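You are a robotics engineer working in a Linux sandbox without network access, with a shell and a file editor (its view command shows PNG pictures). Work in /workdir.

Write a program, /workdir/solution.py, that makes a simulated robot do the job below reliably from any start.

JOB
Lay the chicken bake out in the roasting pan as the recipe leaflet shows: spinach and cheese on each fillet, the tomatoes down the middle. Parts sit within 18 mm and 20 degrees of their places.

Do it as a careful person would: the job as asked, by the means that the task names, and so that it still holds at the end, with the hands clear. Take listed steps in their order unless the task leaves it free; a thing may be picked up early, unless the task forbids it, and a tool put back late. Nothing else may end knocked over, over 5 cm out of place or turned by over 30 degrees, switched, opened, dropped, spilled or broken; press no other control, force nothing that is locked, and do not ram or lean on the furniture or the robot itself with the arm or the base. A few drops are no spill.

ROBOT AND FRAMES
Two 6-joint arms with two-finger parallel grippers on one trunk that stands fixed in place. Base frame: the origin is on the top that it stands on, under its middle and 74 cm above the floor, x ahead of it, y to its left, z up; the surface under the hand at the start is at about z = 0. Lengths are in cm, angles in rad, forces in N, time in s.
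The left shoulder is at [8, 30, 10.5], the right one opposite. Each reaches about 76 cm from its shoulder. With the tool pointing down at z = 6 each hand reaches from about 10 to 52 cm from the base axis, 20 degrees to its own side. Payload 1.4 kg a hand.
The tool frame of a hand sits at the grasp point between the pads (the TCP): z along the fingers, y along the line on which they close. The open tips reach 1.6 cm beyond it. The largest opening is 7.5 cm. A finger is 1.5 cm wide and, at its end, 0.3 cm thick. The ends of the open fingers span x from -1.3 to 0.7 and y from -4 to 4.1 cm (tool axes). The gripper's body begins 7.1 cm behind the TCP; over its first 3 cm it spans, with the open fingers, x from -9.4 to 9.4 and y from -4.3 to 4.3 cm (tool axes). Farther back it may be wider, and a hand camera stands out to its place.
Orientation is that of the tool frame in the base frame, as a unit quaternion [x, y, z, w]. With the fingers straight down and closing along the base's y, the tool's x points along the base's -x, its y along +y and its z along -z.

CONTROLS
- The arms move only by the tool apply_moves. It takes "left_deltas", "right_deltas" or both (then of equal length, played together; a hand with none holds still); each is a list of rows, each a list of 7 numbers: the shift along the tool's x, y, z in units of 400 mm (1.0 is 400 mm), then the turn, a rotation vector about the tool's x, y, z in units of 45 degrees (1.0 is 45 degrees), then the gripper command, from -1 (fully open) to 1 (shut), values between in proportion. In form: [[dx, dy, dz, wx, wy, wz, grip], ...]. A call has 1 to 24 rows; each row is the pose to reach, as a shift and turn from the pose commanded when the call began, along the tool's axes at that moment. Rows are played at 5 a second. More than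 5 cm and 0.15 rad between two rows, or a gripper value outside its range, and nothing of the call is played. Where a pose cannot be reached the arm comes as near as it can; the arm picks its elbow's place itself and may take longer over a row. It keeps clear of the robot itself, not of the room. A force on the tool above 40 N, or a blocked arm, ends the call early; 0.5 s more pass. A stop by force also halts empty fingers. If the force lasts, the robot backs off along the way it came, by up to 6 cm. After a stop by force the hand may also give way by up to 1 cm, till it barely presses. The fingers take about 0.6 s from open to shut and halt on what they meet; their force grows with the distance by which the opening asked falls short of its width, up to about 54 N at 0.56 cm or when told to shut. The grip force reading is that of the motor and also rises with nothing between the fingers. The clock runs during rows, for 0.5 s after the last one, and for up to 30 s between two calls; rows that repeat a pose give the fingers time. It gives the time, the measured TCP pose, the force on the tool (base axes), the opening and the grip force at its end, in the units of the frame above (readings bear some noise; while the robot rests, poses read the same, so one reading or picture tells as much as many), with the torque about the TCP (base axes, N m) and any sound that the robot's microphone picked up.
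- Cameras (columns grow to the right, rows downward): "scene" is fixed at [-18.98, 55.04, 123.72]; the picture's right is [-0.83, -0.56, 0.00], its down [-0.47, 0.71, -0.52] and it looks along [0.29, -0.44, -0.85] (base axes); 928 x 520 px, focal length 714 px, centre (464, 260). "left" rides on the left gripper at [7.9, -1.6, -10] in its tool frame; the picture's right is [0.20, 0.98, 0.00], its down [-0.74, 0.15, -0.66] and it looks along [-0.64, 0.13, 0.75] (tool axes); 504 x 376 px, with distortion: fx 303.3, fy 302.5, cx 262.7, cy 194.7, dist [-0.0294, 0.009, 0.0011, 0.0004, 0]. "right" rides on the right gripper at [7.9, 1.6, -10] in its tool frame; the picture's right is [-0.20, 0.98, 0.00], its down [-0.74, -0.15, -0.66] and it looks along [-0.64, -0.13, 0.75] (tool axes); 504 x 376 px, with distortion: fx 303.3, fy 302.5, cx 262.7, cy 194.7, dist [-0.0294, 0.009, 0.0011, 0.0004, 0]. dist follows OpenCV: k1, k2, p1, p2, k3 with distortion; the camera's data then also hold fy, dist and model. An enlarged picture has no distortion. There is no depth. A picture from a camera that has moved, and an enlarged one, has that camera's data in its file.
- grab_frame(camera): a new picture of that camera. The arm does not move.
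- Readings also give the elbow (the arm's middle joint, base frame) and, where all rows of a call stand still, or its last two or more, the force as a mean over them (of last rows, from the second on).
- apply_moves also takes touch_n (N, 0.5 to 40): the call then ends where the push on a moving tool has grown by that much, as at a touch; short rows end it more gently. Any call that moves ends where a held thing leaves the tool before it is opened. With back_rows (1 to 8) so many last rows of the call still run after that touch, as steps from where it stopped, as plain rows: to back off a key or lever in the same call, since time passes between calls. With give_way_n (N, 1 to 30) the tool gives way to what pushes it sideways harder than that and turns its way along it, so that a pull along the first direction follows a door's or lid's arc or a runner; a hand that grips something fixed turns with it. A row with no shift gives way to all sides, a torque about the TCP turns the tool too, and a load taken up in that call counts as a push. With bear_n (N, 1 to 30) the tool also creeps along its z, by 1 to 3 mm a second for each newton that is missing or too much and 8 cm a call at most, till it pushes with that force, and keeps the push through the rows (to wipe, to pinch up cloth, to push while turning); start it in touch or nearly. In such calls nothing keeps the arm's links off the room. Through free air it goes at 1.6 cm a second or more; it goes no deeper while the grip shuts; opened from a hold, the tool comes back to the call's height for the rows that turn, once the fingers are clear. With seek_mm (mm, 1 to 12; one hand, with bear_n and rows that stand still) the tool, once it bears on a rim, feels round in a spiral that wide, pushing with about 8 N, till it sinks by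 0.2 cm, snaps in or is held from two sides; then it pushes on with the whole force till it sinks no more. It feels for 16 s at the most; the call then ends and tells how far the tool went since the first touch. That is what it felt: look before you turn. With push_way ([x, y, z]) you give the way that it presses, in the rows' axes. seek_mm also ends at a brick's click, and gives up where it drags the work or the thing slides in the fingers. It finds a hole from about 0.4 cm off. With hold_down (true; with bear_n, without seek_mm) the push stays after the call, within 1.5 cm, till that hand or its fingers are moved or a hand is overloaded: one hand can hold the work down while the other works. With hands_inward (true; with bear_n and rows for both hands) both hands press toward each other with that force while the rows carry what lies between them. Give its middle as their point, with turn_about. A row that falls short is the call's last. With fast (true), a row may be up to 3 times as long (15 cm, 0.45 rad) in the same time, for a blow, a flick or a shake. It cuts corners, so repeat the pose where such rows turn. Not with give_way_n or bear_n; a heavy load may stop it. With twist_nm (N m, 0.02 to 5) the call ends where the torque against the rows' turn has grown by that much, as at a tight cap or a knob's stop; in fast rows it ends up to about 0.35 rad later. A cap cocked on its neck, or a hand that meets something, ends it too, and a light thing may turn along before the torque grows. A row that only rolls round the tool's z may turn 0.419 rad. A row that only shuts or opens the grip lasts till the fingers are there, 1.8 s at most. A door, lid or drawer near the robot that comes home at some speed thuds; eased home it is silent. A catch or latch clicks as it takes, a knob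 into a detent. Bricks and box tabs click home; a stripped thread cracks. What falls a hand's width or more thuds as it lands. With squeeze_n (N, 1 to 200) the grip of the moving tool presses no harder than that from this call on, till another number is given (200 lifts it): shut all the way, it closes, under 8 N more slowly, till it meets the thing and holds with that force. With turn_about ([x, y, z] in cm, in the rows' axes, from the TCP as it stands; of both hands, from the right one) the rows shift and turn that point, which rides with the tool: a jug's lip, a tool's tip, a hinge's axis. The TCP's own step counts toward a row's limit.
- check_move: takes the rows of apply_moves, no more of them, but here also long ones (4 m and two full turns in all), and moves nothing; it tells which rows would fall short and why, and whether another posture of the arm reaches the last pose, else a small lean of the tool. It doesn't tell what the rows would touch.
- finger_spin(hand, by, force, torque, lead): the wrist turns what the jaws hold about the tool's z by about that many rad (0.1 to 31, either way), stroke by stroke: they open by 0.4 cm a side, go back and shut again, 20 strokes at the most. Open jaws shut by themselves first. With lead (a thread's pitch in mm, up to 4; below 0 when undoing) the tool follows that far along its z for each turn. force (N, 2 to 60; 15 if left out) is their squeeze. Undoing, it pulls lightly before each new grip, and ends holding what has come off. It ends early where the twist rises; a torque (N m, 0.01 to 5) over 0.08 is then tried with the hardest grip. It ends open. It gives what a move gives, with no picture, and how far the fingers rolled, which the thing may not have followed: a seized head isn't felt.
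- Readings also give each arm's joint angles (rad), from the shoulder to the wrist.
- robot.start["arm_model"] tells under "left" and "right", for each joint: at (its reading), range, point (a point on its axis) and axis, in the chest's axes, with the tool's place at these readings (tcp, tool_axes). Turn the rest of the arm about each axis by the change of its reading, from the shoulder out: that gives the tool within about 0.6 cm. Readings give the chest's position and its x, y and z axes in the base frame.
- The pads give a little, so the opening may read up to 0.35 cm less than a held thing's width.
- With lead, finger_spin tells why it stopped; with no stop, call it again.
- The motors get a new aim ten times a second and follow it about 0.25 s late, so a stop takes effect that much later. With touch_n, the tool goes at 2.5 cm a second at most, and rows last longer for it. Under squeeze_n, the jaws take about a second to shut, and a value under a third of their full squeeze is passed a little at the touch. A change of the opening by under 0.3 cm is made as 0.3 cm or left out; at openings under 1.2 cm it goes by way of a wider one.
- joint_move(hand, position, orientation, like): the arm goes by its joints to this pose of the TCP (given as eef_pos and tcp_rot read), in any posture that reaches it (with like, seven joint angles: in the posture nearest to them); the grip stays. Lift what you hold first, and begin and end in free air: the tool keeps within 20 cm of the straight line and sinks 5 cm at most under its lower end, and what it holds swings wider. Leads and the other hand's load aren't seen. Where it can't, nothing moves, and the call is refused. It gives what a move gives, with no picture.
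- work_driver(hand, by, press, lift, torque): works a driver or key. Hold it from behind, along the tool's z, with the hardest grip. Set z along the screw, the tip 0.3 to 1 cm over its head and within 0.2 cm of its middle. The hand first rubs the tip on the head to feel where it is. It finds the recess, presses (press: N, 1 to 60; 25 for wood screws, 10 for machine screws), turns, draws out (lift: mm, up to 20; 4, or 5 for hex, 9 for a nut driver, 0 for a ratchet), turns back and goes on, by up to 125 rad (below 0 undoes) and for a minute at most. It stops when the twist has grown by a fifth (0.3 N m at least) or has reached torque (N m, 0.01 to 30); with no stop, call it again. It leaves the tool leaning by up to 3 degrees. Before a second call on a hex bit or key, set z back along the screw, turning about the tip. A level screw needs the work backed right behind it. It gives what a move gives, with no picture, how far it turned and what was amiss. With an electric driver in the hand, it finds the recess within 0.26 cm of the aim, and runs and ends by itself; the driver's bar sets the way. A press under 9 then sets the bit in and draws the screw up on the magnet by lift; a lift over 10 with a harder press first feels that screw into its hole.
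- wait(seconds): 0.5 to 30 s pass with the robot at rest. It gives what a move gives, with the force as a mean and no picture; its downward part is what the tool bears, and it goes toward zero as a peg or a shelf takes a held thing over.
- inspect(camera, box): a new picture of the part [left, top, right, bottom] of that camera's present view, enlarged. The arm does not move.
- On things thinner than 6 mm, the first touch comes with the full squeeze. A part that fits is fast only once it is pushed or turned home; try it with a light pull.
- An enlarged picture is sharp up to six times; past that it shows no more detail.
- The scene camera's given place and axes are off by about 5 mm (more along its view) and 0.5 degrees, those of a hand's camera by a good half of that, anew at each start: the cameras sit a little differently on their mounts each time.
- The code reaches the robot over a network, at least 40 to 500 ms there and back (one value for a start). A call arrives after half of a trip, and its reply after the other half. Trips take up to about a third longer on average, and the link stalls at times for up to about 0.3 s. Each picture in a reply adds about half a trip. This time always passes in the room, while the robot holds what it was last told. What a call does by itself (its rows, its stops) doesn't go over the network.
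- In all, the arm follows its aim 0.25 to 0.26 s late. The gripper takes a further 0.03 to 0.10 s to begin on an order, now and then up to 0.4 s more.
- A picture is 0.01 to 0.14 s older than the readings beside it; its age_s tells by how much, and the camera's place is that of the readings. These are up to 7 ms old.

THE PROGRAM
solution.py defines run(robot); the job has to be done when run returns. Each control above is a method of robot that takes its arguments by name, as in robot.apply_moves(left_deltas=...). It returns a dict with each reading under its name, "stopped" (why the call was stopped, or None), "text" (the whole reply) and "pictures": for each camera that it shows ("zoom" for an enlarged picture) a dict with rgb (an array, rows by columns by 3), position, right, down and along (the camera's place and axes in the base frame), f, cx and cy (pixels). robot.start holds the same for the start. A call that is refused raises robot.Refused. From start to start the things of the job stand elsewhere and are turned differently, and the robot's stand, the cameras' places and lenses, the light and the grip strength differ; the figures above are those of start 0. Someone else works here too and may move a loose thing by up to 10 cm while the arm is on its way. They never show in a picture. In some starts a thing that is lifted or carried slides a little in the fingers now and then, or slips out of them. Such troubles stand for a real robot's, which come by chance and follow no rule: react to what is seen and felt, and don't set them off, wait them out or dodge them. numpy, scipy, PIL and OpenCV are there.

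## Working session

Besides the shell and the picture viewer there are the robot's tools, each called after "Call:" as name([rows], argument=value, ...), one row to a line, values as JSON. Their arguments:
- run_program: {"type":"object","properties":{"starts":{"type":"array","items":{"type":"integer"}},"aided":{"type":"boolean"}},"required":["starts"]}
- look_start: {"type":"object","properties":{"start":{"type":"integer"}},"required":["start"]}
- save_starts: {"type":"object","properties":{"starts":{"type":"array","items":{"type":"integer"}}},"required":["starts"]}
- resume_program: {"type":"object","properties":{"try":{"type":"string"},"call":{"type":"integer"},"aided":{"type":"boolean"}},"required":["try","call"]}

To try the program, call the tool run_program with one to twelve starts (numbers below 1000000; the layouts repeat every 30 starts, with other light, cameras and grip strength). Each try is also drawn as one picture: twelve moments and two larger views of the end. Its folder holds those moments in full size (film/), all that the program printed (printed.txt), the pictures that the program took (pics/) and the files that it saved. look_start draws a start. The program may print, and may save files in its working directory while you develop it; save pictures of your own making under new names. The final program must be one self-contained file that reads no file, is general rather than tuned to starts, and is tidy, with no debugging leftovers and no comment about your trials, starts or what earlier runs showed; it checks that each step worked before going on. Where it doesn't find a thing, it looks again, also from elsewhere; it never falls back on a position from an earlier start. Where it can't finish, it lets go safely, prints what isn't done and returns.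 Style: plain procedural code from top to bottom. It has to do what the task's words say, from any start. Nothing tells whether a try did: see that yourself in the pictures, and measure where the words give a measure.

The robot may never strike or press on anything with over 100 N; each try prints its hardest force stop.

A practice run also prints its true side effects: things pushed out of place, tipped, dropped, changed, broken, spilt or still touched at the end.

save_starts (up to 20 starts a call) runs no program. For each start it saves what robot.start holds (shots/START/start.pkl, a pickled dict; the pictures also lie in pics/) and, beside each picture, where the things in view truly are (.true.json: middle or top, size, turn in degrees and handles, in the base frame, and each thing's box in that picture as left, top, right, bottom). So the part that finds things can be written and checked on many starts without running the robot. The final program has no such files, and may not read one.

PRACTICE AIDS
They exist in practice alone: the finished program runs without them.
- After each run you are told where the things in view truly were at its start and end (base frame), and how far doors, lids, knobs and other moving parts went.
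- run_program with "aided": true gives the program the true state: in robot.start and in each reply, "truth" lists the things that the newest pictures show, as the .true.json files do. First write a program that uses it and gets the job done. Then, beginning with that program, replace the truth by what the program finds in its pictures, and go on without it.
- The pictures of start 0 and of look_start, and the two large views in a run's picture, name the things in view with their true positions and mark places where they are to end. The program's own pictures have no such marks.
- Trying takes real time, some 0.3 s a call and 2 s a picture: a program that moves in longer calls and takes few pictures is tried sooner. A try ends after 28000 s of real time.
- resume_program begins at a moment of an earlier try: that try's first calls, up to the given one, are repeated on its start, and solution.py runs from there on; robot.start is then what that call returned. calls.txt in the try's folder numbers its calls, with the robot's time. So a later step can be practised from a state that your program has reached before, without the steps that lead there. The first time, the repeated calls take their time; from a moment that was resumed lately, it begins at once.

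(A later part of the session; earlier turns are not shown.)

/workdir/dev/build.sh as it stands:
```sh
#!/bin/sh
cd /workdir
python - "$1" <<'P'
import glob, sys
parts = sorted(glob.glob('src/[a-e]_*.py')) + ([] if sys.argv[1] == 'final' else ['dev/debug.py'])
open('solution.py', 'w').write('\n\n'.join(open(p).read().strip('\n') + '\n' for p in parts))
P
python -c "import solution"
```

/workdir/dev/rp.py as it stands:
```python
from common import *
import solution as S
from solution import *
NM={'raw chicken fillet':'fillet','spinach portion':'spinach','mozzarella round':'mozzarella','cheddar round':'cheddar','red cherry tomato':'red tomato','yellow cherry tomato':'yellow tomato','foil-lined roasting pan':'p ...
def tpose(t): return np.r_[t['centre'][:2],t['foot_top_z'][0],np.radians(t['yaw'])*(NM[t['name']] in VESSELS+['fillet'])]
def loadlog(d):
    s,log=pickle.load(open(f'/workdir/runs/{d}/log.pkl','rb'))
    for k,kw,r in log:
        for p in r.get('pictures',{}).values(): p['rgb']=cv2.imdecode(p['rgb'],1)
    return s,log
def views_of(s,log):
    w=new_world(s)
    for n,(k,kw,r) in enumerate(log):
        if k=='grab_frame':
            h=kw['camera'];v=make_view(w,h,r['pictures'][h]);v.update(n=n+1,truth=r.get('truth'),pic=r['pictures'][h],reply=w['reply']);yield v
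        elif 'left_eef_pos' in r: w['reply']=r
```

View /workdir/runs/022_start50/film.png

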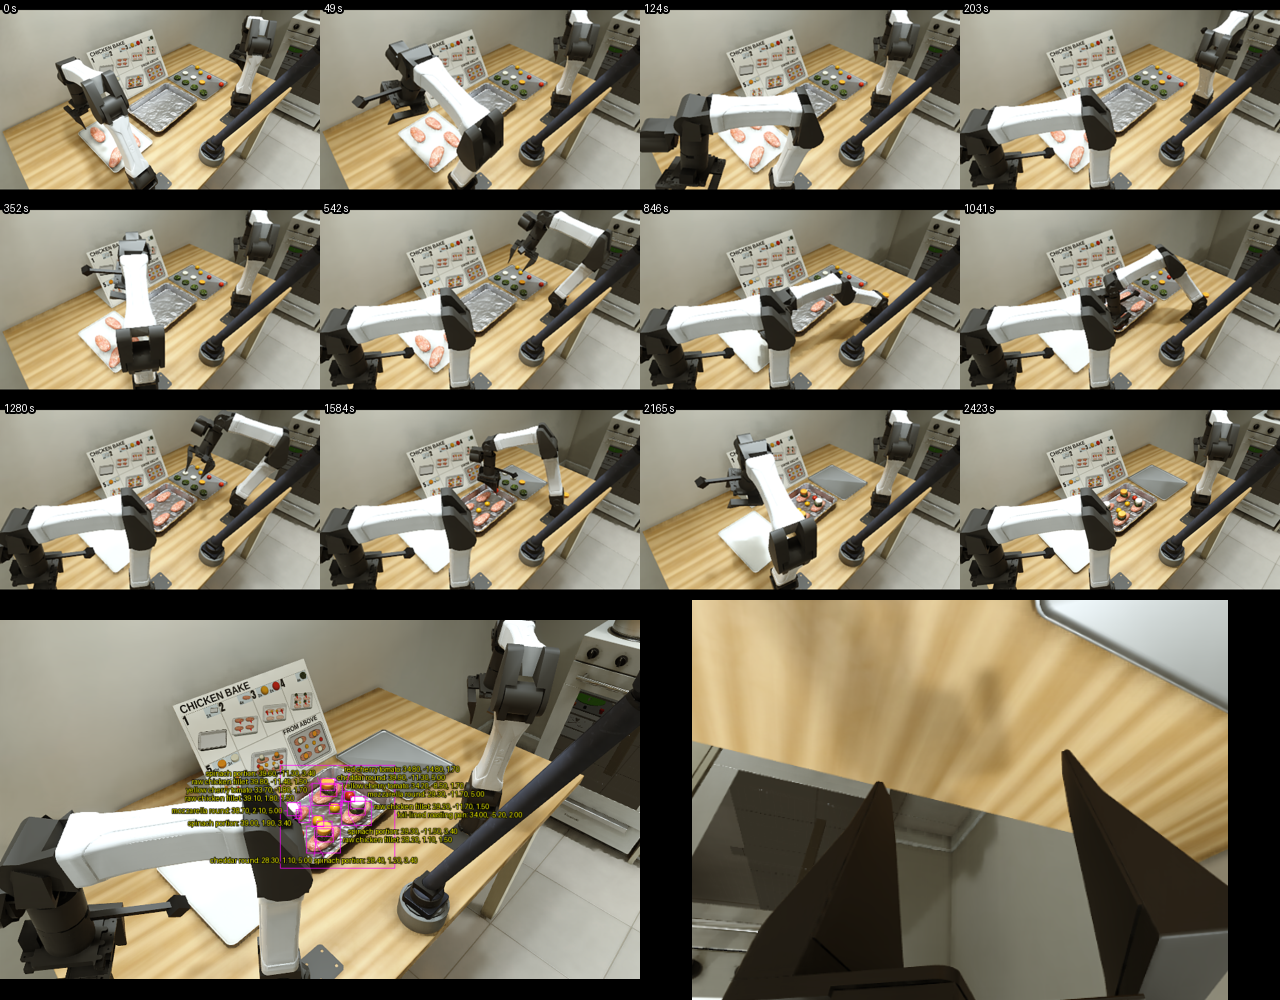

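```bash
cd /workdir && cut -c1-200 runs/022_start50/trace.txt | head -70; echo; cut -c1-200 runs/022_start6/trace.txt | sed -n 18,36p; echo; cut -c1-200 runs/022_start36/trace.txt | sed -n 14,34p; echo;  cut -c1-200 runs/022_start20/trace.txt | sed -n 1,3p; cut -c1-200 runs/022_start20/trace.txt | sed -n 20,34p
```

```text
SURVEY call 206 n 16 pan 34.0 -5.0 0.0 -86 (17/0); fille 35.0 24.2 -0.1 -87 (17/0); toppi 37.2 -37.5 0.0 -90 (13/0); fille 42.1 20.0 0.4 -173 (9/0); fille 41.6 29.0 0.4 -1 (9/0); fille 26.0 29.4 0.5 1
LEG call 206 t 267.2 fillet [41.6  28.98  0.39 -0.02] -> [39.11  1.85  0.4  -1.51] left tilt 0 cant 0 rise 0.3 ('fillet', (-6.5, 5.5))
  LOOK call 219 gone [('fillet', array([41.61, 28.98,  0.39, -0.02]), '[ 5.8 -0.7 -0. ] 2')] new [] stale True []
  pick False gap 7.2 seen 0 err [ 5.8 -0.7 -0. ] 2
SURVEY call 431 n 16 pan 34.0 -5.0 -0.0 -86 (14/0); fille 35.0 24.2 -0.1 -87 (15/0); toppi 37.2 -37.5 -0.0 -90 (14/0); fille 42.1 20.1 0.4 -173 (9/0); fille 26.0 29.4 0.5 124 (4/0); fille 28.5 19.4 0.
LEG call 431 t 585.0 fillet [26.01 29.39  0.48  2.16] -> [39.11  1.8   0.4  -1.51] left tilt 0 cant 0 rise 0.3 ('fillet', (-6.5, 5.5))
  lower True calls 3 miss [ 0.04  0.04 -0.01] aim dz -0.03 force [0.1, 0.1, 1.5] gap 6.8 q [ 0.16 -0.35  2.52  0.92 -0.01 -1.97] self 3.9
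  pick True gap 4.62 seen 1 err [0.  0.3 0.1] -0
  lower True calls 6 miss [-0.1   0.1   0.13] aim dz -0.11 force [1.5, -3.7, 4.0] gap 4.8 q [-0.8   0.8   1.1   1.17 -0.03  0.75] self 16.8
  put [-0.29  0.    0.02 -0.02] seen 1 known True err [-0.3  0.   0. ] -0
LEG call 482 t 685.0 fillet [35.76 29.97  0.4  -0.05] -> [ 28.93 -11.85   0.4   -1.51] left tilt 10 cant 0 rise 0.3 ('fillet', (6.5, -5.5))
  lower True calls 3 miss [ 0.11 -0.07  0.  ] aim dz -0.06 force [-0.3, 0.1, 1.0] gap 6.1 q [-0.02  0.13  2.08  0.7  -0.    0.06] self 10.8
  pick True gap 4.62 seen 1 err [-0.   0.3 -0. ] -0
  lower True calls 6 miss [-0.09  0.19  0.19] aim dz -0.44 force [1.3, -3.3, 8.7] gap 4.8 q [-1.1   0.88  0.95  1.09  0.06  0.43] self 14.2
  put [0.1  0.27 0.03 0.01] seen 1 known True err [-0.2  0.1  0. ] 0
LEG call 531 t 751.4 fillet [28.5  19.39  0.45  3.14] -> [ 39.91 -11.18   0.4   -1.51] right tilt -20 cant 0 rise 0.3 ('fillet', (6.5, 5.5))
  lower True calls 6 miss [-0.    0.04 -0.03] aim dz 0.27 force [1.2, 9.5, -0.4] gap 7.2 q [ 1.31  1.02  0.77  1.25  0.33 -1.78] self 6.8
  pick True gap 4.62 seen 1 err [-0.   0.2  0.1] 1
  lower True calls 3 miss [ 0.07 -0.09  0.15] aim dz 0.15 force [1.4, 8.5, 0.4] gap 4.8 q [ 1.29  0.99  0.84  1.18  0.31 -1.86] self 7.9
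  put [-0.19 -0.08  0.04 -0.01] seen 1 known True err [-0.2  0.1  0. ] 0
LEG call 588 t 834.4 fillet [29.55 19.32  0.44  3.18] -> [ 39.92 -11.17   0.4   -1.51] right tilt -15 cant 0 rise 0.3 ('fillet', (6.5, 5.5))
  lower True calls 7 miss [-0.06  0.02  0.01] aim dz -0.33 force [-2.3, -8.0, -0.3] gap 7.2 q [ 1.26  1.03  0.73  1.28  0.23 -1.88] self 8.2
  pick True gap 4.6 seen 1 err [-0.   0.   0.1] 0
  lower True calls 3 miss [ 0.01  0.04 -0.01] aim dz -0.05 force [-1.7, -0.9, -0.3] gap 4.8 q [ 0.27  0.38  1.83  0.86 -0.29  1.85] self 22.9
  put [-0.15 -0.06  0.01 -0.02] seen 1 known True err [-0.   0.2  0. ] -0
LEG call 639 t 906.0 fillet [42.11 20.07  0.38  3.26] -> [31.13  1.32  0.4   2.42] left tilt 0 cant 0 rise 0.3 RELAY
  lower True calls 3 miss [-0.05 -0.04  0.07] aim dz -0.16 force [-1.0, -0.7, 1.1] gap 7.2 q [-0.24  0.56  1.51  1.02 -0.01 -0.34] self 17.1
  pick True gap 4.62 seen 1 err [ 0.   0.3 -0. ] -0
  lower True calls 3 miss [-0.09 -0.13  0.07] aim dz -0.25 force [-0.5, 0.6, 0.3] gap 4.8 q [-0.87  0.62  1.41  1.06 -0.01 -0.1 ] self 15.7
  put [-0.04 -0.18  0.01 -0.  ] seen 1 known True err [-0.   0.1  0. ] -1
LEG call 685 t 971.1 fillet [31.09  1.14  0.41  2.41] -> [28.12  1.15  0.4  -1.51] right tilt -5 cant 0 rise 0.3 ('fillet', (-6.5, -5.5))
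  lower True calls 4 miss [-0.01  0.07 -0.04] aim dz -0.06 force [0.0, -1.1, 1.9] gap 6.8 q [ 0.73  0.54  1.54  1.06 -0.12  1.52] self 21.7
  pick True gap 4.67 seen 1 err [0.  0.1 0. ] -0
  lower True calls 3 miss [ 0.02 -0.05 -0.04] aim dz -0.17 force [-0.6, -0.6, 1.1] gap 4.8 q [ 1.02  0.67  1.35  1.2   0.05 -0.55] self 15.1
  put [ 0.07  0.13  0.03 -0.  ] seen 1 known True err [-0.   0.2  0. ] 0
LEG call 739 t 1049.2 red tomato [ 33.84 -44.7    0.35   0.  ] -> [33.4   4.88  0.4  -1.51] right tilt 0 cant 0 rise 0.3 ('red tomato', (-9.9, 0))
  LOOK call 745 gone [] new [] stale True ['topping tray']
  pick False gap 7.47 seen 1 err [-0.1 -0.  -0.1]
SURVEY call 948 n 16 pan 34.0 -5.0 -0.0 -86 (19/0); fille 35.0 24.2 -0.2 -87 (20/0); toppi 37.2 -37.5 -0.0 -90 (12/0); spina 47.2 -30.3 0.3 (8/0); spina 40.5 -30.3 0.3 (10/0); spina 33.8 -30.3 0.4 (8/
LEG call 948 t 1323.5 red tomato [ 33.83 -44.65   0.34   0.  ] -> [33.4   4.89  0.4  -1.51] right tilt 0 cant 0 rise 0.3 ('red tomato', (-9.9, 0))
  lower True calls 3 miss [-0.02  0.08 -0.03] aim dz -0.03 force [-2.6, 0.4, 2.0] gap 5.3 q [-0.5   0.39  1.75  0.99 -0.02  0.06] self 13.3
  pick True gap 2.62 seen 1 err [-0.1  0.1 -0. ]
  lower True calls 3 miss [-0.03  0.14  0.11] aim dz 0.01 force [2.4, 2.8, 0.5] gap 2.9 q [ 0.81  0.79  1.09  1.25 -0.01  1.09] self 20.2
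  put [-0.02 -0.01  0.    0.  ] seen 1 known True err [-0.   0.1  0. ]
LEG call 991 t 1411.3 yellow tomato [ 40.53 -44.64   0.39  -0.  ] -> [33.81 -1.7   0.4  -1.51] right tilt 0 cant 0 rise 0.3 ('yellow tomato', (-3.3, 0))
  lower True calls 3 miss [ 0.07 -0.08 -0.09] aim dz -0.11 force [0.2, 0.5, 1.9] gap 4.9 q [-0.42  0.62  1.4   1.11 -0.02 -0.  ] self 15.3
  pick True gap 2.75 seen 1 err [-0.1  0.1 -0. ]
  lower True calls 4 miss [-0.08 -0.   -0.1 ] aim dz -0.19 force [-0.2, -0.1, 1.1] gap 2.9 q [ 0.76  0.69  1.28  1.17 -0.01  0.2 ] self 15.7
  put [-0.24 -0.03  0.   -0.  ] seen 1 known True err [-0.1  0.1  0. ]
LEG call 1037 t 1477.5 yellow tomato [ 45.8  -47.88   0.4   -0.  ] -> [34.23 -8.28  0.4  -1.51] right tilt 15 cant 0 rise 0.3 ('yellow tomato', (3.3, 0))
  lower True calls 3 miss [-0.1  -0.02  0.07] aim dz -0.15 force [-0.1, 0.6, 2.0] gap 4.2 q [-0.43  0.64  1.34  1.01  0.2   1.07] self 23.4
  pick True gap 2.7 seen 1 err [-0. -0. -0.]
  lower True calls 3 miss [-0.08  0.03 -0.04] aim dz -0.13 force [-0.5, -0.7, 2.0] gap 2.9 q [0.64 0.29 1.87 0.74 0.09 0.48] self 17.1
  put [-0.11 -0.09 -0.01 -0.  ] seen 1 known True err [-0.1  0.1 -0. ]
LEG call 1083 t 1543.9 red tomato [ 24.42 -43.74   0.34   0.  ] -> [ 34.64 -14.87   0.4   -1.51] right tilt 0 cant 0 rise 0.9 ('red tomato', (9.9, 0))
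  lower True calls 3 miss [-0.09 -0.12 -0.01] aim dz -0.06 force [-0.3, 0.7, 2.0] gap 5.3 q [-0.66  0.08  2.12  0.94 -0.02  0.03] self 6.7
  pick True gap 2.65 seen 1 err [-0.1  0.1 -0. ]
  lower True calls 3 miss [0.04 0.12 0.07] aim dz -0.18 force [-0.5, -0.5, 0.4] gap 2.9 q [ 0.47  0.41  1.7   1.03 -0.01  0.05] self 13.5
  put [0.12 0.1  0.   0.  ] seen 1 known True err [-0.  0.  0.]
LEG call 1126 t 1603.1 spinach [ 40.55 -30.28   0.33  -0.  ] -> [39.06  1.87  2.63 -1.51] right tilt 0 cant 0 rise 0.3 ('spinach', (-6.5, 5.5))
  lower True calls 3 miss [ 0.1  -0.01  0.04] aim dz -0.10 force [-1.1, 0.5, 1.5] gap 5.9 q [-0.02  0.51  1.59  1.04 -0.02 -0.02] self 14.6
  pick True gap 3.9 seen 1 err [-0.1  0.  -0.1]
  lower True calls 3 miss [-0.12  0.06 -0.07] aim dz 0.08 force [0.2, 1.2, 0.3] gap 4.3 q [ 0.85  0.75  1.09  1.29 -0.01 -1.54] self 21.0
  put [ 0.    0.22 -0.08 -0.  ] seen 1 known True err [ 0.1  0.2 -0. ]
LEG call 1171 t 1664.3 spinach [ 33.82 -30.29   0.42  -0.  ] -> [ 29.04 -11.68   2.7   -1.51] right tilt 0 cant 0 rise 0.3 ('spinach', (6.5, -5.5))
  lower True calls 3 miss [-0.02 -0.08  0.03] aim dz -0.08 force [-0.3, 0.2, 1.5] gap 5.9 q [-0.02  0.26  1.93  0.94 -0.02 -0.02] self 10.8
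  pick True gap 4.05 seen 1 err [-0.1  0.   0. ]
  lower True calls 3 miss [-0.06  0.12  0.02] aim dz -0.10 force [-0.5, -0.3, 1.6] gap 4.3 q [ 0.67  0.28  1.81  1.05 -0.01 -0.05] self 11.3
  put [0.23 0.28 0.   0.  ] seen 1 known True err [-0.   0.1  0.1]
LEG call 1219 t 1729.5 spinach [ 27.22 -30.27   0.46  -0.  ] -> [ 39.84 -11.2    2.61  -1.51] right tilt 0 cant 0 rise 0.3 ('spinach', (6.5, 5.5))

LEG call 338 t 462.9 fillet [40.8  29.43  0.37  0.  ] -> [32.    0.3   0.4  -2.23] left tilt 0 cant 0 rise 0.3 RELAY
  lower True calls 7 miss [ 0.   -0.06 -0.09] aim dz -0.12 force [-1.2, -0.4, 2.1] gap 7.2 q [-0.02  0.51  1.59  1.03  0.02  0.05] self 14.7
  pick True gap 4.58 seen 1 err [-0.   0.1 -0. ] 0
  lower True calls 3 miss [-0.08 -0.09  0.08] aim dz -0.14 force [-1.6, 0.8, 0.2] gap 4.8 q [-0.96  0.56  1.5   1.07 -0.    1.36] self 18.1
  put [-0.21 -0.02  0.01 -0.02] seen 1 known True err [-0.1 -0.   0. ] -1
LEG call 390 t 535.2 fillet [31.79  0.28  0.41 -2.25] -> [34.59  3.67  0.4  -3.01] right tilt 5 cant 0 rise 0.3 ('fillet', (-6.5, -5.5))
  lower True calls 3 miss [-0.   -0.07  0.09] aim dz -0.22 force [-0.1, 0.4, 2.2] gap 6.8 q [ 0.88  0.61  1.4   1.02  0.02 -0.05] self 16.7
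  !! call 415 apply_moves stopped in row 8 (right hand): the held thing left the tool; the commanded pose is now the measured one
  LOOK call 420 gone [] new [('fillet', array([31.93,  0.44,  0.43,  4.05]), '[-0.1  0.   0. ] 1')] stale False []
  pick False gap 5.78 seen 1 err [-0.2 -0.1  0. ] 1
LEG call 420 t 584.5 fillet [31.93  0.44  0.43  4.05] -> [34.6   3.68  0.4  -3.01] right tilt 5 cant 0 rise 0.3 ('fillet', (-6.5, -5.5))
  ADRIFT call 422 right
  lower True calls 3 miss [-0.03  0.1  -0.04] aim dz -0.24 force [-0.1, -1.2, 2.2] gap 7.2 q [ 0.88  0.62  1.4   1.02  0.01 -0.02] self 16.9
  pick True gap 4.62 seen 1 err [-0.1  0.   0.1] 1
  lower True calls 9 miss [0.19 0.04 0.08] aim dz 0.10 force [-1.3, -1.2, -1.4] gap 4.8 q [0.83 0.78 1.11 1.16 0.08 0.69] self 20.0
  put [ 0.13 -0.09  0.03 -0.01] seen 1 known True err [-0.2 -0.   0. ] 1
LEG call 477 t 653.0 red tomato [ 33.79 -44.88   0.36   0.  ] -> [38.67 -1.33  0.4  -3.01] right tilt 0 cant 0 rise 0.3 ('red tomato', (-9.9, 0))
  lower True calls 3 miss [ 0.06 -0.09  0.09] aim dz -0.26 force [-0.6, -0.1, 1.6] gap 5.3 q [-0.49  0.37  1.78  0.96  0.02 -0.01] self 13.2
  pick True gap 2.45 seen 1 err [-0.1 -0.2 -0. ]

  pick True gap 4.67 seen 1 err [-0.   0.1  0.1] -0
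  lower True calls 4 miss [-0.06  0.08  0.03] aim dz -0.20 force [-0.7, -3.1, 5.6] gap 4.8 q [-1.26  0.61  1.44  1.09  0.    1.84] self 7.9
  put [-0.42  0.1   0.03 -0.  ] seen 1 known True err [-0.1  0.   0. ] -1
LEG call 344 t 444.8 fillet [40.96 29.39  0.36  0.  ] -> [32.06  0.34  0.4  -2.23] left tilt 0 cant 0 rise 0.3 RELAY
  lower True calls 3 miss [ 0.08 -0.05 -0.09] aim dz -0.10 force [-1.0, -0.4, 1.0] gap 7.2 q [-0.02  0.52  1.59  1.03  0.01  0.05] self 14.7
  pick True gap 4.64 seen 1 err [ 0.2  0.1 -0. ] 0
  !! call 370 apply_moves stopped in row 10 (left hand): the held thing left the tool; the commanded pose is now the measured one
  LOOK call 374 gone [] new [] stale True []
  LOOK call 376 gone [] new [] stale True []
  put [ 8.9  29.06 -0.04  2.23] seen 1 known False err [ 3.5 12.3  0.1] 89
  ADRIFT call 378 left
SURVEY call 589 n 16 pan 28.8 -2.6 0.0 -173 (14/0); fille 34.4 24.4 -0.1 -86 (17/0); toppi 37.1 -37.7 -0.1 -90 (16/0); spina 40.5 -30.5 0.3 (10/0); spina 47.1 -30.5 0.4 (10/0); spina 27.2 -30.5 0.4 (4
LEG call 589 t 745.6 fillet [37.66 17.15  0.54  4.78] -> [34.58  3.68  0.4  -3.01] left tilt 0 cant 0 rise 0.3 ('fillet', (-6.5, -5.5))
  lower True calls 3 miss [-0.03  0.01  0.08] aim dz -0.16 force [-0.2, 0.0, 0.8] gap 7.2 q [-0.27  0.26  1.93  0.94  0.01 -1.83] self 18.7
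  pick True gap 4.64 seen 1 err [0.1 0.  0.3] 2
  SLID [-0.31  0.    0.41]
  lower True calls 3 miss [-0.07  0.04  0.16] aim dz -0.19 force [0.0, -0.1, 0.3] gap 4.8 q [-0.67  0.6   1.42  1.12  0.   -0.72] self 20.3
  put [-0.36 -0.01  0.02 -0.03] seen 1 known True err [-0.1 -0.   0. ] -0
LEG call 634 t 830.6 red tomato [ 33.77 -44.89   0.35  -0.  ] -> [38.67 -1.34  0.4  -3.01] right tilt 0 cant 0 rise 0.3 ('red tomato', (-9.9, 0))
  lower True calls 3 miss [ 0.   -0.1  -0.01] aim dz -0.15 force [-0.1, -0.2, 2.4] gap 5.3 q [-0.49  0.37  1.78  0.96  0.02 -0.02] self 13.2
  pick True gap 2.7 seen 1 err [-0.1 -0.2 -0. ]

SURVEY call 204 n 16 pan 34.0 -5.0 0.0 -86 (16/0); fille 35.0 24.2 -0.1 -87 (16/0); toppi 37.3 -37.6 -0.0 -90 (13/0); fille 42.1 20.0 0.4 -173 (8/0); fille 26.0 29.4 0.5 124 (7/0); fille 41.6 29.0 0.4
LEG call 204 t 258.7 fillet [41.62 29.    0.39 -0.02] -> [39.12  1.8   0.4  -1.51] left tilt 0 cant 0 rise 0.3 ('fillet', (-6.5, 5.5))
  lower True calls 3 miss [-0.03 -0.01 -0.01] aim dz -0.16 force [-0.3, 0.3, 1.5] gap 7.2 q [-0.04  0.51  1.59  0.99 -0.02  0.02] self 15.0
  lower True calls 3 miss [-0.15  0.1  -0.  ] aim dz 0.18 force [4.8, -4.5, 0.6] gap 4.8 q [-0.85  0.78  1.12  1.18 -0.02 -1.68] self 20.4
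  put [-0.36  0.26  0.02 -0.01] seen 1 known True err [-0.   0.2  0. ] 0
LEG call 394 t 547.7 fillet [34.35 -7.25  0.42  3.98] -> [ 28.99 -11.9    0.4   -1.51] right tilt 0 cant 0 rise 0.3 ('fillet', (6.5, -5.5))
  lower True calls 3 miss [-0.02 -0.04  0.08] aim dz -0.24 force [-1.7, -1.1, 0.6] gap 7.2 q [ 0.68  0.56  1.51  1.07 -0.02 -0.12] self 14.9
  pick True gap 4.64 seen 1 err [-0.1  0.2  0. ] 1
  !! call 431 apply_moves stopped in row 5 (right hand): the held thing left the tool; the commanded pose is now the measured one
  LOOK call 435 gone [] new [('fillet', array([ 28.9 , -12.04,   0.41,   4.76]), '[0.1 0.1 0. ] -0')] stale False []
  put [-3.54  3.08  0.04  0.  ] seen 1 known False err [5.6 4.8 0. ] -44
LEG call 439 t 611.5 fillet [28.54 19.34  0.43  3.13] -> [ 39.97 -11.21   0.4   -1.51] right tilt -15 cant 0 rise 0.3 ('fillet', (6.5, 5.5))
  ADRIFT call 441 right
  lower True calls 3 miss [-0.04 -0.13  0.16] aim dz -0.38 force [-1.2, -1.7, 1.3] gap 7.2 q [ 1.29  1.08  0.64  1.34  0.24 -1.79] self 7.2
  pick True gap 4.58 seen 1 err [0.  0.1 0.1] 0
  lower True calls 3 miss [0.01 0.03 0.02] aim dz 0.05 force [-0.4, 0.7, 2.0] gap 4.8 q [ 0.27  0.39  1.83  0.86 -0.29  1.85] self 22.9
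  put [-0.14 -0.1   0.01 -0.01] seen 1 known True err [0.  0.1 0. ] 0
LEG call 493 t 687.4 red tomato [ 33.87 -44.76   0.36  -0.  ] -> [33.46  4.82  0.4  -1.51] right tilt 0 cant 0 rise 0.3 ('red tomato', (-9.9, 0))
```

```bash
cd /workdir && sh dev/build.sh final && cp solution.py dev/sol_v9.py && grep -c -i "truth\|debug\|pickle\|open(" solution.py; python -m pyflakes solution.py 2>&1 | head; python -c "import ast;ast.parse(open('solution.py').read());print('ok')"; md5sum solution.py; rm -f runs/01[0-7]_*/log.pkl; df -h /workdir | tail -1
```

```text
0
python3.13: No module named pyflakes
ok
9377fba703eecdac47552824a3238687  solution.py
/dev/vda        252G  6.8G   75G   9% /
```

Call:
run_program(starts=[25,26,27,28,29])

```text
start 25: the program ran to its end; ended at 2009 s after 1708 calls; force stops 0; side effects: none; picture: runs/023_start25/film.png
truly, at the start (base frame, cm): foil-lined roasting pan middle [38.3, 7.7, 2.0], turned -89.0 degrees; raw chicken fillet middle [40.3, 42.3, 1.5], turned 1.0 degrees; spinach portion middle [47.3, -15.3, 1.2], turned -90.0 degrees; mozzarella round middle [47.3, -22.7, 1.2], turned -90.0 degrees; red cherry tomato middle [35.4, -27.7, 1.7], turned 120.0 degrees; raw chicken fillet middle [41.2, 33.3, 1.5], turned -171.0 degrees; spinach portion middle [40.6, -15.3, 1.2], turned -40.0 degrees; cheddar round middle [33.4, -21.7, 1.2], turned 76.0 degrees; yellow cherry tomato middle [49.6, -31.8, 1.7], turned 36.0 degrees; spinach portion middle [33.9, -15.3, 1.2], turned 10.0 degrees; cheddar round middle [19.1, -20.0, 0.8], turned -90.0 degrees; yellow cherry tomato middle [40.6, -29.7, 1.7], turned -90.0 degrees; raw chicken fillet middle [27.6, 32.1, 1.5], turned -179.0 degrees; spinach portion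 middle [27.2, -15.3, 1.2], turned 60.0 degrees; mozzarella round middle [40.6, -22.7, 1.2], turned -90.0 degrees; red cherry tomato middle [27.2, -29.7, 1.7], turned -90.0 degrees
truly, at the end (base frame, cm): foil-lined roasting pan middle [38.3, 7.7, 2.0], turned -89.0 degrees; raw chicken fillet middle [32.9, 1.2, 1.5], turned -88.0 degrees; spinach portion middle [29.9, -27.6, 1.2], turned -34.0 degrees; mozzarella round middle [47.3, -22.7, 1.2], turned -90.0 degrees; red cherry tomato middle [38.1, 17.6, 1.7], turned 160.0 degrees; raw chicken fillet middle [32.5, 14.1, 1.5], turned -88.0 degrees; spinach portion middle [40.6, -15.3, 1.2], turned -40.0 degrees; cheddar round middle [33.4, -21.7, 1.2], turned 76.0 degrees; yellow cherry tomato middle [47.4, -7.9, 1.4], turned 117.0 degrees; raw chicken fillet middle [43.7, 14.1, 1.5], turned -86.0 degrees; spinach portion middle [33.9, -15.3, 1.2], turned 10.0 degrees; cheddar round middle [19.1, -20.0, 0.8], turned -90.0 degrees; yellow cherry tomato middle [38.3, 11.4, 1.7], turned 119.0 degrees; raw chicken fillet middle [43.8, 1.3, 1.5], turned -89.0 degrees; spinach portion middle [27.2, -15.3, 1.2], turned 60.0 degrees; mozzarella round middle [40.6, -22.7, 1.2], turned -90.0 degrees
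Not done: yellow tomato at (3.3, 0), spinach at (-6.5, 5.5), spinach at (6.5, -5.5), spinach at (6.5, 5.5), spinach at (-6.5, -5.5), mozzarella at (-6.5, 5.5), mozzarella at (6.5, -5.5), cheddar at (6.5, 5.5), cheddar at (-6.5, -5.5)

start 26: the program ran to its end; ended at 1626 s after 1234 calls; force stops 0; side effects: none; picture: runs/023_start26/film.png
truly, at the start (base frame, cm): foil-lined roasting pan middle [36.2, 14.9, 2.0], turned -90.0 degrees; raw chicken fillet middle [41.9, 49.2, 1.5], turned -1.0 degrees; spinach portion middle [47.3, -10.3, 1.2], turned -90.0 degrees; mozzarella round middle [47.5, -16.2, 1.2], turned 29.0 degrees; red cherry tomato middle [33.8, -23.3, 1.7], turned -170.0 degrees; raw chicken fillet middle [42.4, 40.2, 1.5], turned -173.0 degrees; spinach portion middle [40.6, -10.3, 1.2], turned -40.0 degrees; cheddar round middle [27.5, -18.6, 1.2], turned -118.0 degrees; yellow cherry tomato middle [50.0, -27.0, 1.7], turned 84.0 degrees; raw chicken fillet middle [28.3, 48.5, 1.5], turned 7.0 degrees; cheddar round middle [7.7, -15.9, 0.8], turned -20.0 degrees; yellow cherry tomato middle [40.6, -24.7, 1.7], turned -90.0 degrees; raw chicken fillet middle [28.8, 39.5, 1.5], turned 179.0 degrees; spinach portion middle [25.2, -7.9, 1.2], turned 15.0 degrees; mozzarella round middle [40.6, -17.7, 1.2], turned -90.0 degrees; steel tray middle [37.3, -17.5, 0.6], turned -90.0 degrees
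truly, at the end (base frame, cm): foil-lined roasting pan middle [36.2, 14.9, 2.0], turned -90.0 degrees; raw chicken fillet middle [41.5, 21.4, 1.5], turned -88.0 degrees; spinach portion middle [30.5, 21.8, 3.4], turned -65.0 degrees; mozzarella round middle [31.1, 8.6, 5.0], turned 22.0 degrees; spinach portion middle [30.7, 8.6, 3.4], turned 79.0 degrees; raw chicken fillet middle [30.5, 8.3, 1.5], turned -91.0 degrees; spinach portion middle [41.8, 21.6, 3.4], turned -62.0 degrees; cheddar round middle [30.7, 21.5, 5.0], turned 100.0 degrees; yellow cherry tomato middle [36.2, 18.6, 1.7], turned -34.0 degrees; raw chicken fillet middle [30.6, 21.8, 1.5], turned -91.0 degrees; mozzarella round middle [41.6, 21.6, 5.0], turned -51.0 degrees; red cherry tomato middle [36.3, 24.9, 1.7], turned -30.0 degrees; white tray middle [35.4, 44.4, 0.6], turned -87.0 degrees; steel tray middle [37.2, -17.5, 0.6], turned -90.0 degrees
The chicken bake is laid out.

start 27: the program ran to its end; ended at 1584 s after 1311 calls; force stops 0; side effects: none; picture: runs/023_start27/film.png
truly, at the start (base frame, cm): foil-lined roasting pan middle [37.4, 8.8, 2.0], turned -96.0 degrees; raw chicken fillet middle [42.4, 43.1, 1.5], turned -3.0 degrees; spinach portion middle [47.3, -15.3, 1.2], turned -90.0 degrees; mozzarella round middle [47.3, -22.7, 1.2], turned -90.0 degrees; red cherry tomato middle [33.9, -29.7, 1.7], turned -90.0 degrees; raw chicken fillet middle [43.6, 32.5, 1.5], turned -34.0 degrees; spinach portion middle [40.6, -15.3, 1.2], turned -40.0 degrees; cheddar round middle [33.9, -22.7, 1.2], turned -90.0 degrees; yellow cherry tomato middle [47.3, -29.7, 1.7], turned -90.0 degrees; raw chicken fillet middle [28.8, 43.0, 1.5], turned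 5.0 degrees; spinach portion middle [39.2, -23.3, 1.2], turned -92.0 degrees; cheddar round middle [18.9, -21.5, 0.8], turned 38.0 degrees; yellow cherry tomato middle [40.6, -29.7, 1.7], turned -90.0 degrees; raw chicken fillet middle [28.9, 34.0, 1.5], turned 177.0 degrees; spinach portion middle [27.6, -21.1, 1.2], turned -9.0 degrees; mozzarella round middle [28.5, -27.2, 1.2], turned -98.0 degrees
truly, at the end (base frame, cm): foil-lined roasting pan middle [37.4, 8.8, 2.0], turned -96.0 degrees; raw chicken fillet middle [43.4, 14.7, 1.5], turned -95.0 degrees; spinach portion middle [32.3, 15.9, 3.4], turned -50.0 degrees; mozzarella round middle [43.5, 14.7, 5.0], turned 60.0 degrees; red cherry tomato middle [38.5, 18.6, 1.7], turned 78.0 degrees; raw chicken fillet middle [32.6, 15.7, 1.5], turned -96.0 degrees; spinach portion middle [42.5, 2.0, 3.4], turned 71.0 degrees; cheddar round middle [42.5, 2.1, 5.0], turned 57.0 degrees; yellow cherry tomato middle [37.1, 5.7, 1.7], turned 70.0 degrees; cheddar round middle [32.4, 16.3, 5.0], turned -34.0 degrees; yellow cherry tomato middle [37.6, 12.3, 1.7], turned 78.0 degrees; raw chicken fillet middle [42.0, 2.2, 1.5], turned -97.0 degrees; spinach portion middle [43.3, 14.9, 3.4], turned 31.0 degrees; mozzarella round middle [31.3, 3.4, 5.0], turned -50.0 degrees; white tray middle [35.7, 38.6, 0.6], turned -89.0 degrees; steel tray middle [37.3, -22.5, 0.6], turned -90.0 degrees
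The chicken bake is laid out.

start 28: the program ran to its end; ended at 1690 s after 1276 calls; force stops 0; side effects: none; picture: runs/023_start28/film.png
truly, at the start (base frame, cm): foil-lined roasting pan middle [36.4, 13.2, 2.0], turned -90.0 degrees; raw chicken fillet middle [41.0, 51.2, 1.5], turned 4.0 degrees; spinach portion middle [47.3, -10.3, 1.2], turned -90.0 degrees; mozzarella round middle [47.3, -17.7, 1.2], turned -90.0 degrees; red cherry tomato middle [35.7, -25.9, 1.7], turned -169.0 degrees; raw chicken fillet middle [42.2, 42.3, 1.5], turned -168.0 degrees; spinach portion middle [40.6, -10.3, 1.2], turned -40.0 degrees; cheddar round middle [29.1, -18.3, 1.2], turned -33.0 degrees; yellow cherry tomato middle [47.3, -24.7, 1.7], turned -90.0 degrees; raw chicken fillet middle [27.5, 49.2, 1.5], turned 12.0 degrees; spinach portion middle [33.9, -10.3, 1.2], turned 10.0 degrees; cheddar round middle [13.3, -19.8, 0.8], turned 160.0 degrees; yellow cherry tomato middle [40.6, -24.7, 1.7], turned -90.0 degrees; raw chicken fillet middle [28.8, 40.4, 1.5], turned -176.0 degrees; spinach portion middle [27.2, -10.3, 1.2], turned 60.0 degrees; mozzarella round middle [38.3, -19.3, 1.2], turned -19.0 degrees
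truly, at the end (base frame, cm): foil-lined roasting pan middle [36.4, 13.2, 2.0], turned -90.0 degrees; raw chicken fillet middle [41.9, 19.4, 1.5], turned -87.0 degrees; spinach portion middle [31.0, 20.0, 3.4], turned -50.0 degrees; mozzarella round middle [30.7, 6.8, 5.0], turned 30.0 degrees; red cherry tomato middle [36.4, 23.1, 1.7], turned 150.0 degrees; raw chicken fillet middle [41.7, 6.7, 1.5], turned -90.0 degrees; spinach portion middle [41.7, 6.9, 3.4], turned 128.0 degrees; cheddar round middle [41.8, 7.0, 5.0], turned 102.0 degrees; yellow cherry tomato middle [36.5, 10.0, 1.7], turned 47.0 degrees; raw chicken fillet middle [30.6, 6.7, 1.5], turned -89.0 degrees; spinach portion middle [30.8, 6.8, 3.4], turned 35.0 degrees; cheddar round middle [30.4, 19.7, 5.0], turned 144.0 degrees; yellow cherry tomato middle [36.8, 16.8, 1.7], turned -25.0 degrees; raw chicken fillet middle [30.6, 20.0, 1.5], turned -91.0 degrees; spinach portion middle [41.6, 19.9, 3.4], turned 180.0 degrees; mozzarella round middle [41.8, 19.8, 5.0], turned 21.0 degrees
The chicken bake is laid out.

start 29: the program ran to its end; ended at 1675 s after 1411 calls; force stops 0; side effects: none; picture: runs/023_start29/film.png
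truly, at the start (base frame, cm): foil-lined roasting pan middle [30.7, 8.2, 2.0], turned -86.0 degrees; raw chicken fillet middle [36.2, 43.6, 1.5], turned -7.0 degrees; spinach portion middle [40.6, -16.1, 1.2], turned -87.0 degrees; mozzarella round middle [42.9, -24.8, 1.2], turned 18.0 degrees; red cherry tomato middle [28.0, -31.2, 1.7], turned -87.0 degrees; raw chicken fillet middle [38.9, 33.4, 1.5], turned 70.0 degrees; spinach portion middle [33.9, -16.5, 1.2], turned -37.0 degrees; cheddar round middle [22.7, -24.7, 1.2], turned 113.0 degrees; yellow cherry tomato middle [43.3, -33.6, 1.7], turned 72.0 degrees; raw chicken fillet middle [22.6, 44.3, 1.5], turned 1.0 degrees; yellow cherry tomato middle [34.7, -30.8, 1.7], turned -87.0 degrees; raw chicken fillet middle [18.4, 34.9, 1.5], turned -89.0 degrees; spinach portion middle [20.5, -17.2, 1.2], turned 63.0 degrees; mozzarella round middle [35.1, -25.0, 1.2], turned -30.0 degrees; red cherry tomato middle [21.3, -31.6, 1.7], turned -87.0 degrees; steel tray middle [31.0, -23.8, 0.6], turned -87.0 degrees
truly, at the end (base frame, cm): foil-lined roasting pan middle [30.7, 8.2, 2.0], turned -86.0 degrees; raw chicken fillet middle [35.6, 15.1, 1.5], turned -86.0 degrees; mozzarella round middle [25.7, 1.8, 5.0], turned 76.0 degrees; red cherry tomato middle [30.2, 18.2, 1.7], turned -39.0 degrees; raw chicken fillet middle [36.4, 2.0, 1.5], turned -87.0 degrees; spinach portion middle [25.3, 14.5, 3.4], turned 106.0 degrees; yellow cherry tomato middle [30.9, 4.9, 1.7], turned 72.0 degrees; raw chicken fillet middle [25.4, 1.4, 1.5], turned -86.0 degrees; spinach portion middle [25.6, 1.6, 3.4], turned 37.0 degrees; cheddar round middle [24.6, 14.7, 5.0], turned -72.0 degrees; yellow cherry tomato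 middle [30.3, 11.8, 1.7], turned 90.0 degrees; raw chicken fillet middle [24.5, 14.6, 1.5], turned -87.0 degrees; spinach portion middle [35.5, 15.1, 3.4], turned -10.0 degrees; mozzarella round middle [35.9, 15.2, 5.0], turned 19.0 degrees; white tray middle [29.2, 39.5, 0.6], turned -93.0 degrees; steel tray middle [31.0, -23.8, 0.6], turned -87.0 degrees
The chicken bake is laid out.
```

View /workdir/runs/023_start25/film.png

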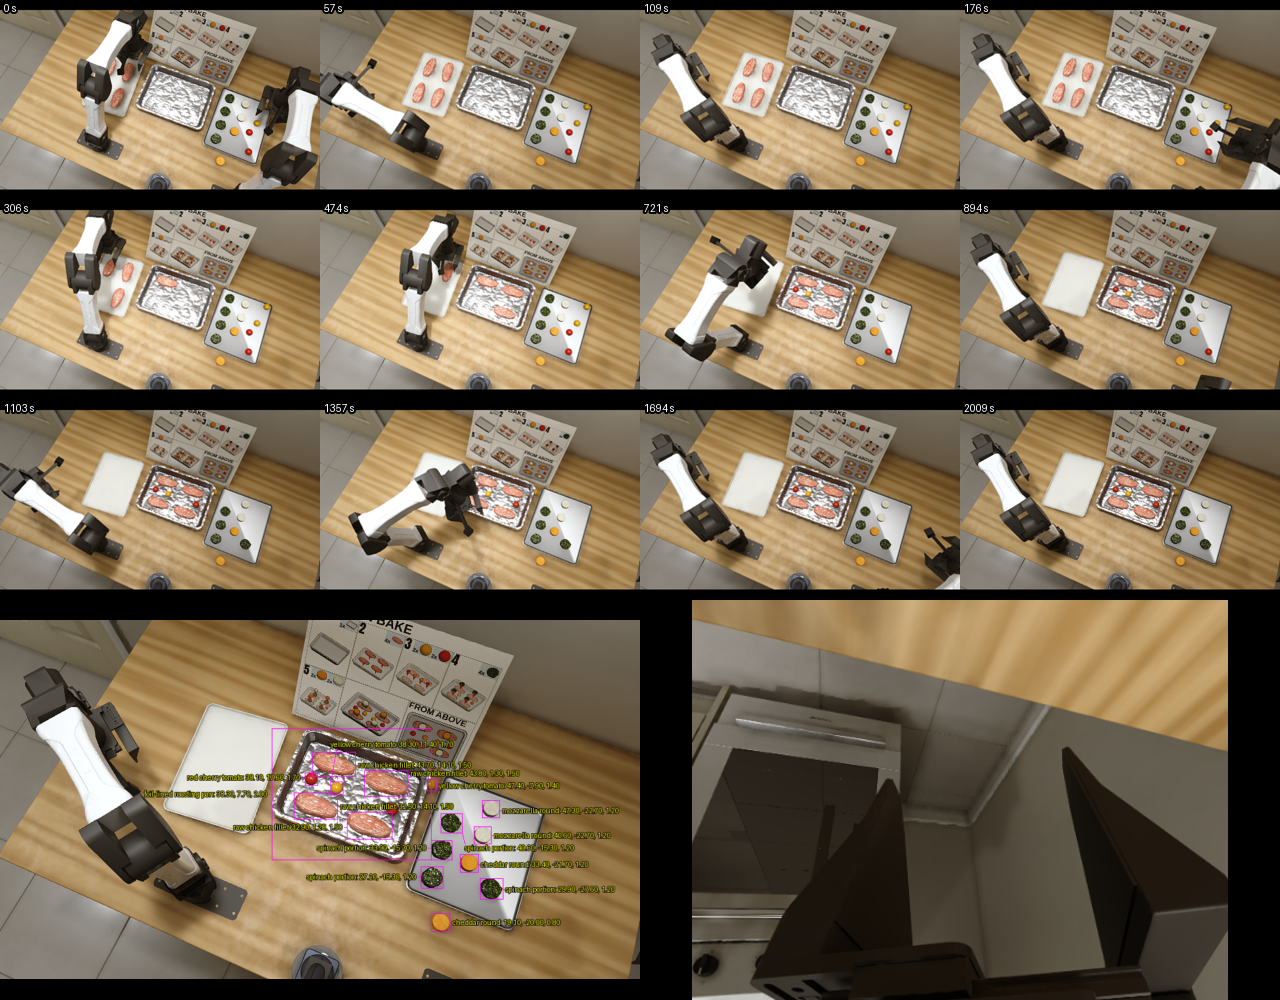

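```bash
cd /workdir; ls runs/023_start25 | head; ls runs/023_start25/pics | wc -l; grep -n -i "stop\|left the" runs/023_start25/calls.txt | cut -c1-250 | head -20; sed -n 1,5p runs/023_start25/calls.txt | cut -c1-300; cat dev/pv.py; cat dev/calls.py
```

```text
calls.txt
film
film.png
pics
printed.txt
solution.py
634
1 0.2 s check_move
2 3.8 s apply_moves
3 3.9 s check_move
4 5.7 s apply_moves
5 5.9 s check_move
"""views of an unaided run, rebuilt from its pictures"""
from rp import *
def pic_views(run,s,w,lo=0,hi=10**9):
    M={}
    for h in HANDS:
        p=s['pictures'][h];P,R=forward(h,read_joints(h,s))
        M[h]=((p['position']-P)@R,R.T@np.array([p['right'],p['down'],p['along']]).T)
    fs=sorted(glob.glob(f'/workdir/runs/{run}/pics/*_right.png')+glob.glob(f'/workdir/runs/{run}/pics/*_left.png'),key=lambda f:int(os.path.basename(f).split('_')[0]))
    for f in fs:
        n=int(os.path.basename(f).split('_')[0]);h=f.split('_')[-1][:-4]
        if n==0 or not lo<=n<=hi: continue
        p=loadpic(f);R=Rotation.from_matrix(np.array([p['right'],p['down'],p['along']]).T@M[h][1].T).as_matrix();q=inverse(h,p['position']-R@M[h][0],R);d=SIDE[h]
        w['reply']={h+'_joint angles':[d*q[0],q[1],0,q[2],q[3],d*q[4]+np.pi/2,d*q[5]],h+'_finger_gap':7.5}
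        v=make_view(w,h,p);v.update(n=n,pic=p);yield v
from rp import *
s,log=pickle.load(open(f'/workdir/runs/{sys.argv[1]}/log.pkl','rb'));a,b=int(sys.argv[2]),int(sys.argv[3]);h=sys.argv[4];nm=sys.argv[5] if len(sys.argv)>5 else None
A=forward(h,read_joints(h,s))
for n,(k,kw,r) in enumerate(log[:b],1):
    if k=='apply_moves' and h+'_deltas' in kw:
        row=np.array(kw[h+'_deltas'][-1]);p,R=A;A=(p+R@row[:3]*40,R@Rotation.from_rotvec(row[3:6]*np.pi/4).as_matrix())
        if r['stopped']:A=forward(h,read_joints(h,r))
    if k=='joint_move' and kw['hand']==h:A=(np.array(kw['position']),Rotation.from_quat(kw['orientation']).as_matrix())
    if n<a or k=='check_move': continue
    t=''
    if nm and r.get('truth'):
        c=[x for x in r['truth'] if nm in x['name']]
        if c and h+'_eef_pos' in r: x=min(c,key=lambda x:np.linalg.norm(np.array(x['centre'])-r[h+'_eef_pos']));t=f"{x['centre']} {x['foot_top_z']} {x['yaw']}"
    if h+'_eef_pos' not in r: print(n,k);continue
    print(n,k[:5],len(kw.get(h+'_deltas',[])),'t',r['time_s'],'pos',np.array(r[h+'_eef_pos']),'aim-',A[0]-r[h+'_eef_pos'],'F',r[h+'_wrist_force'],'gap',r[h+'_finger_gap'],'q2 %.2f'%read_joints(h,r)[2],t,'STOP' if r['stopped'] else '')
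```

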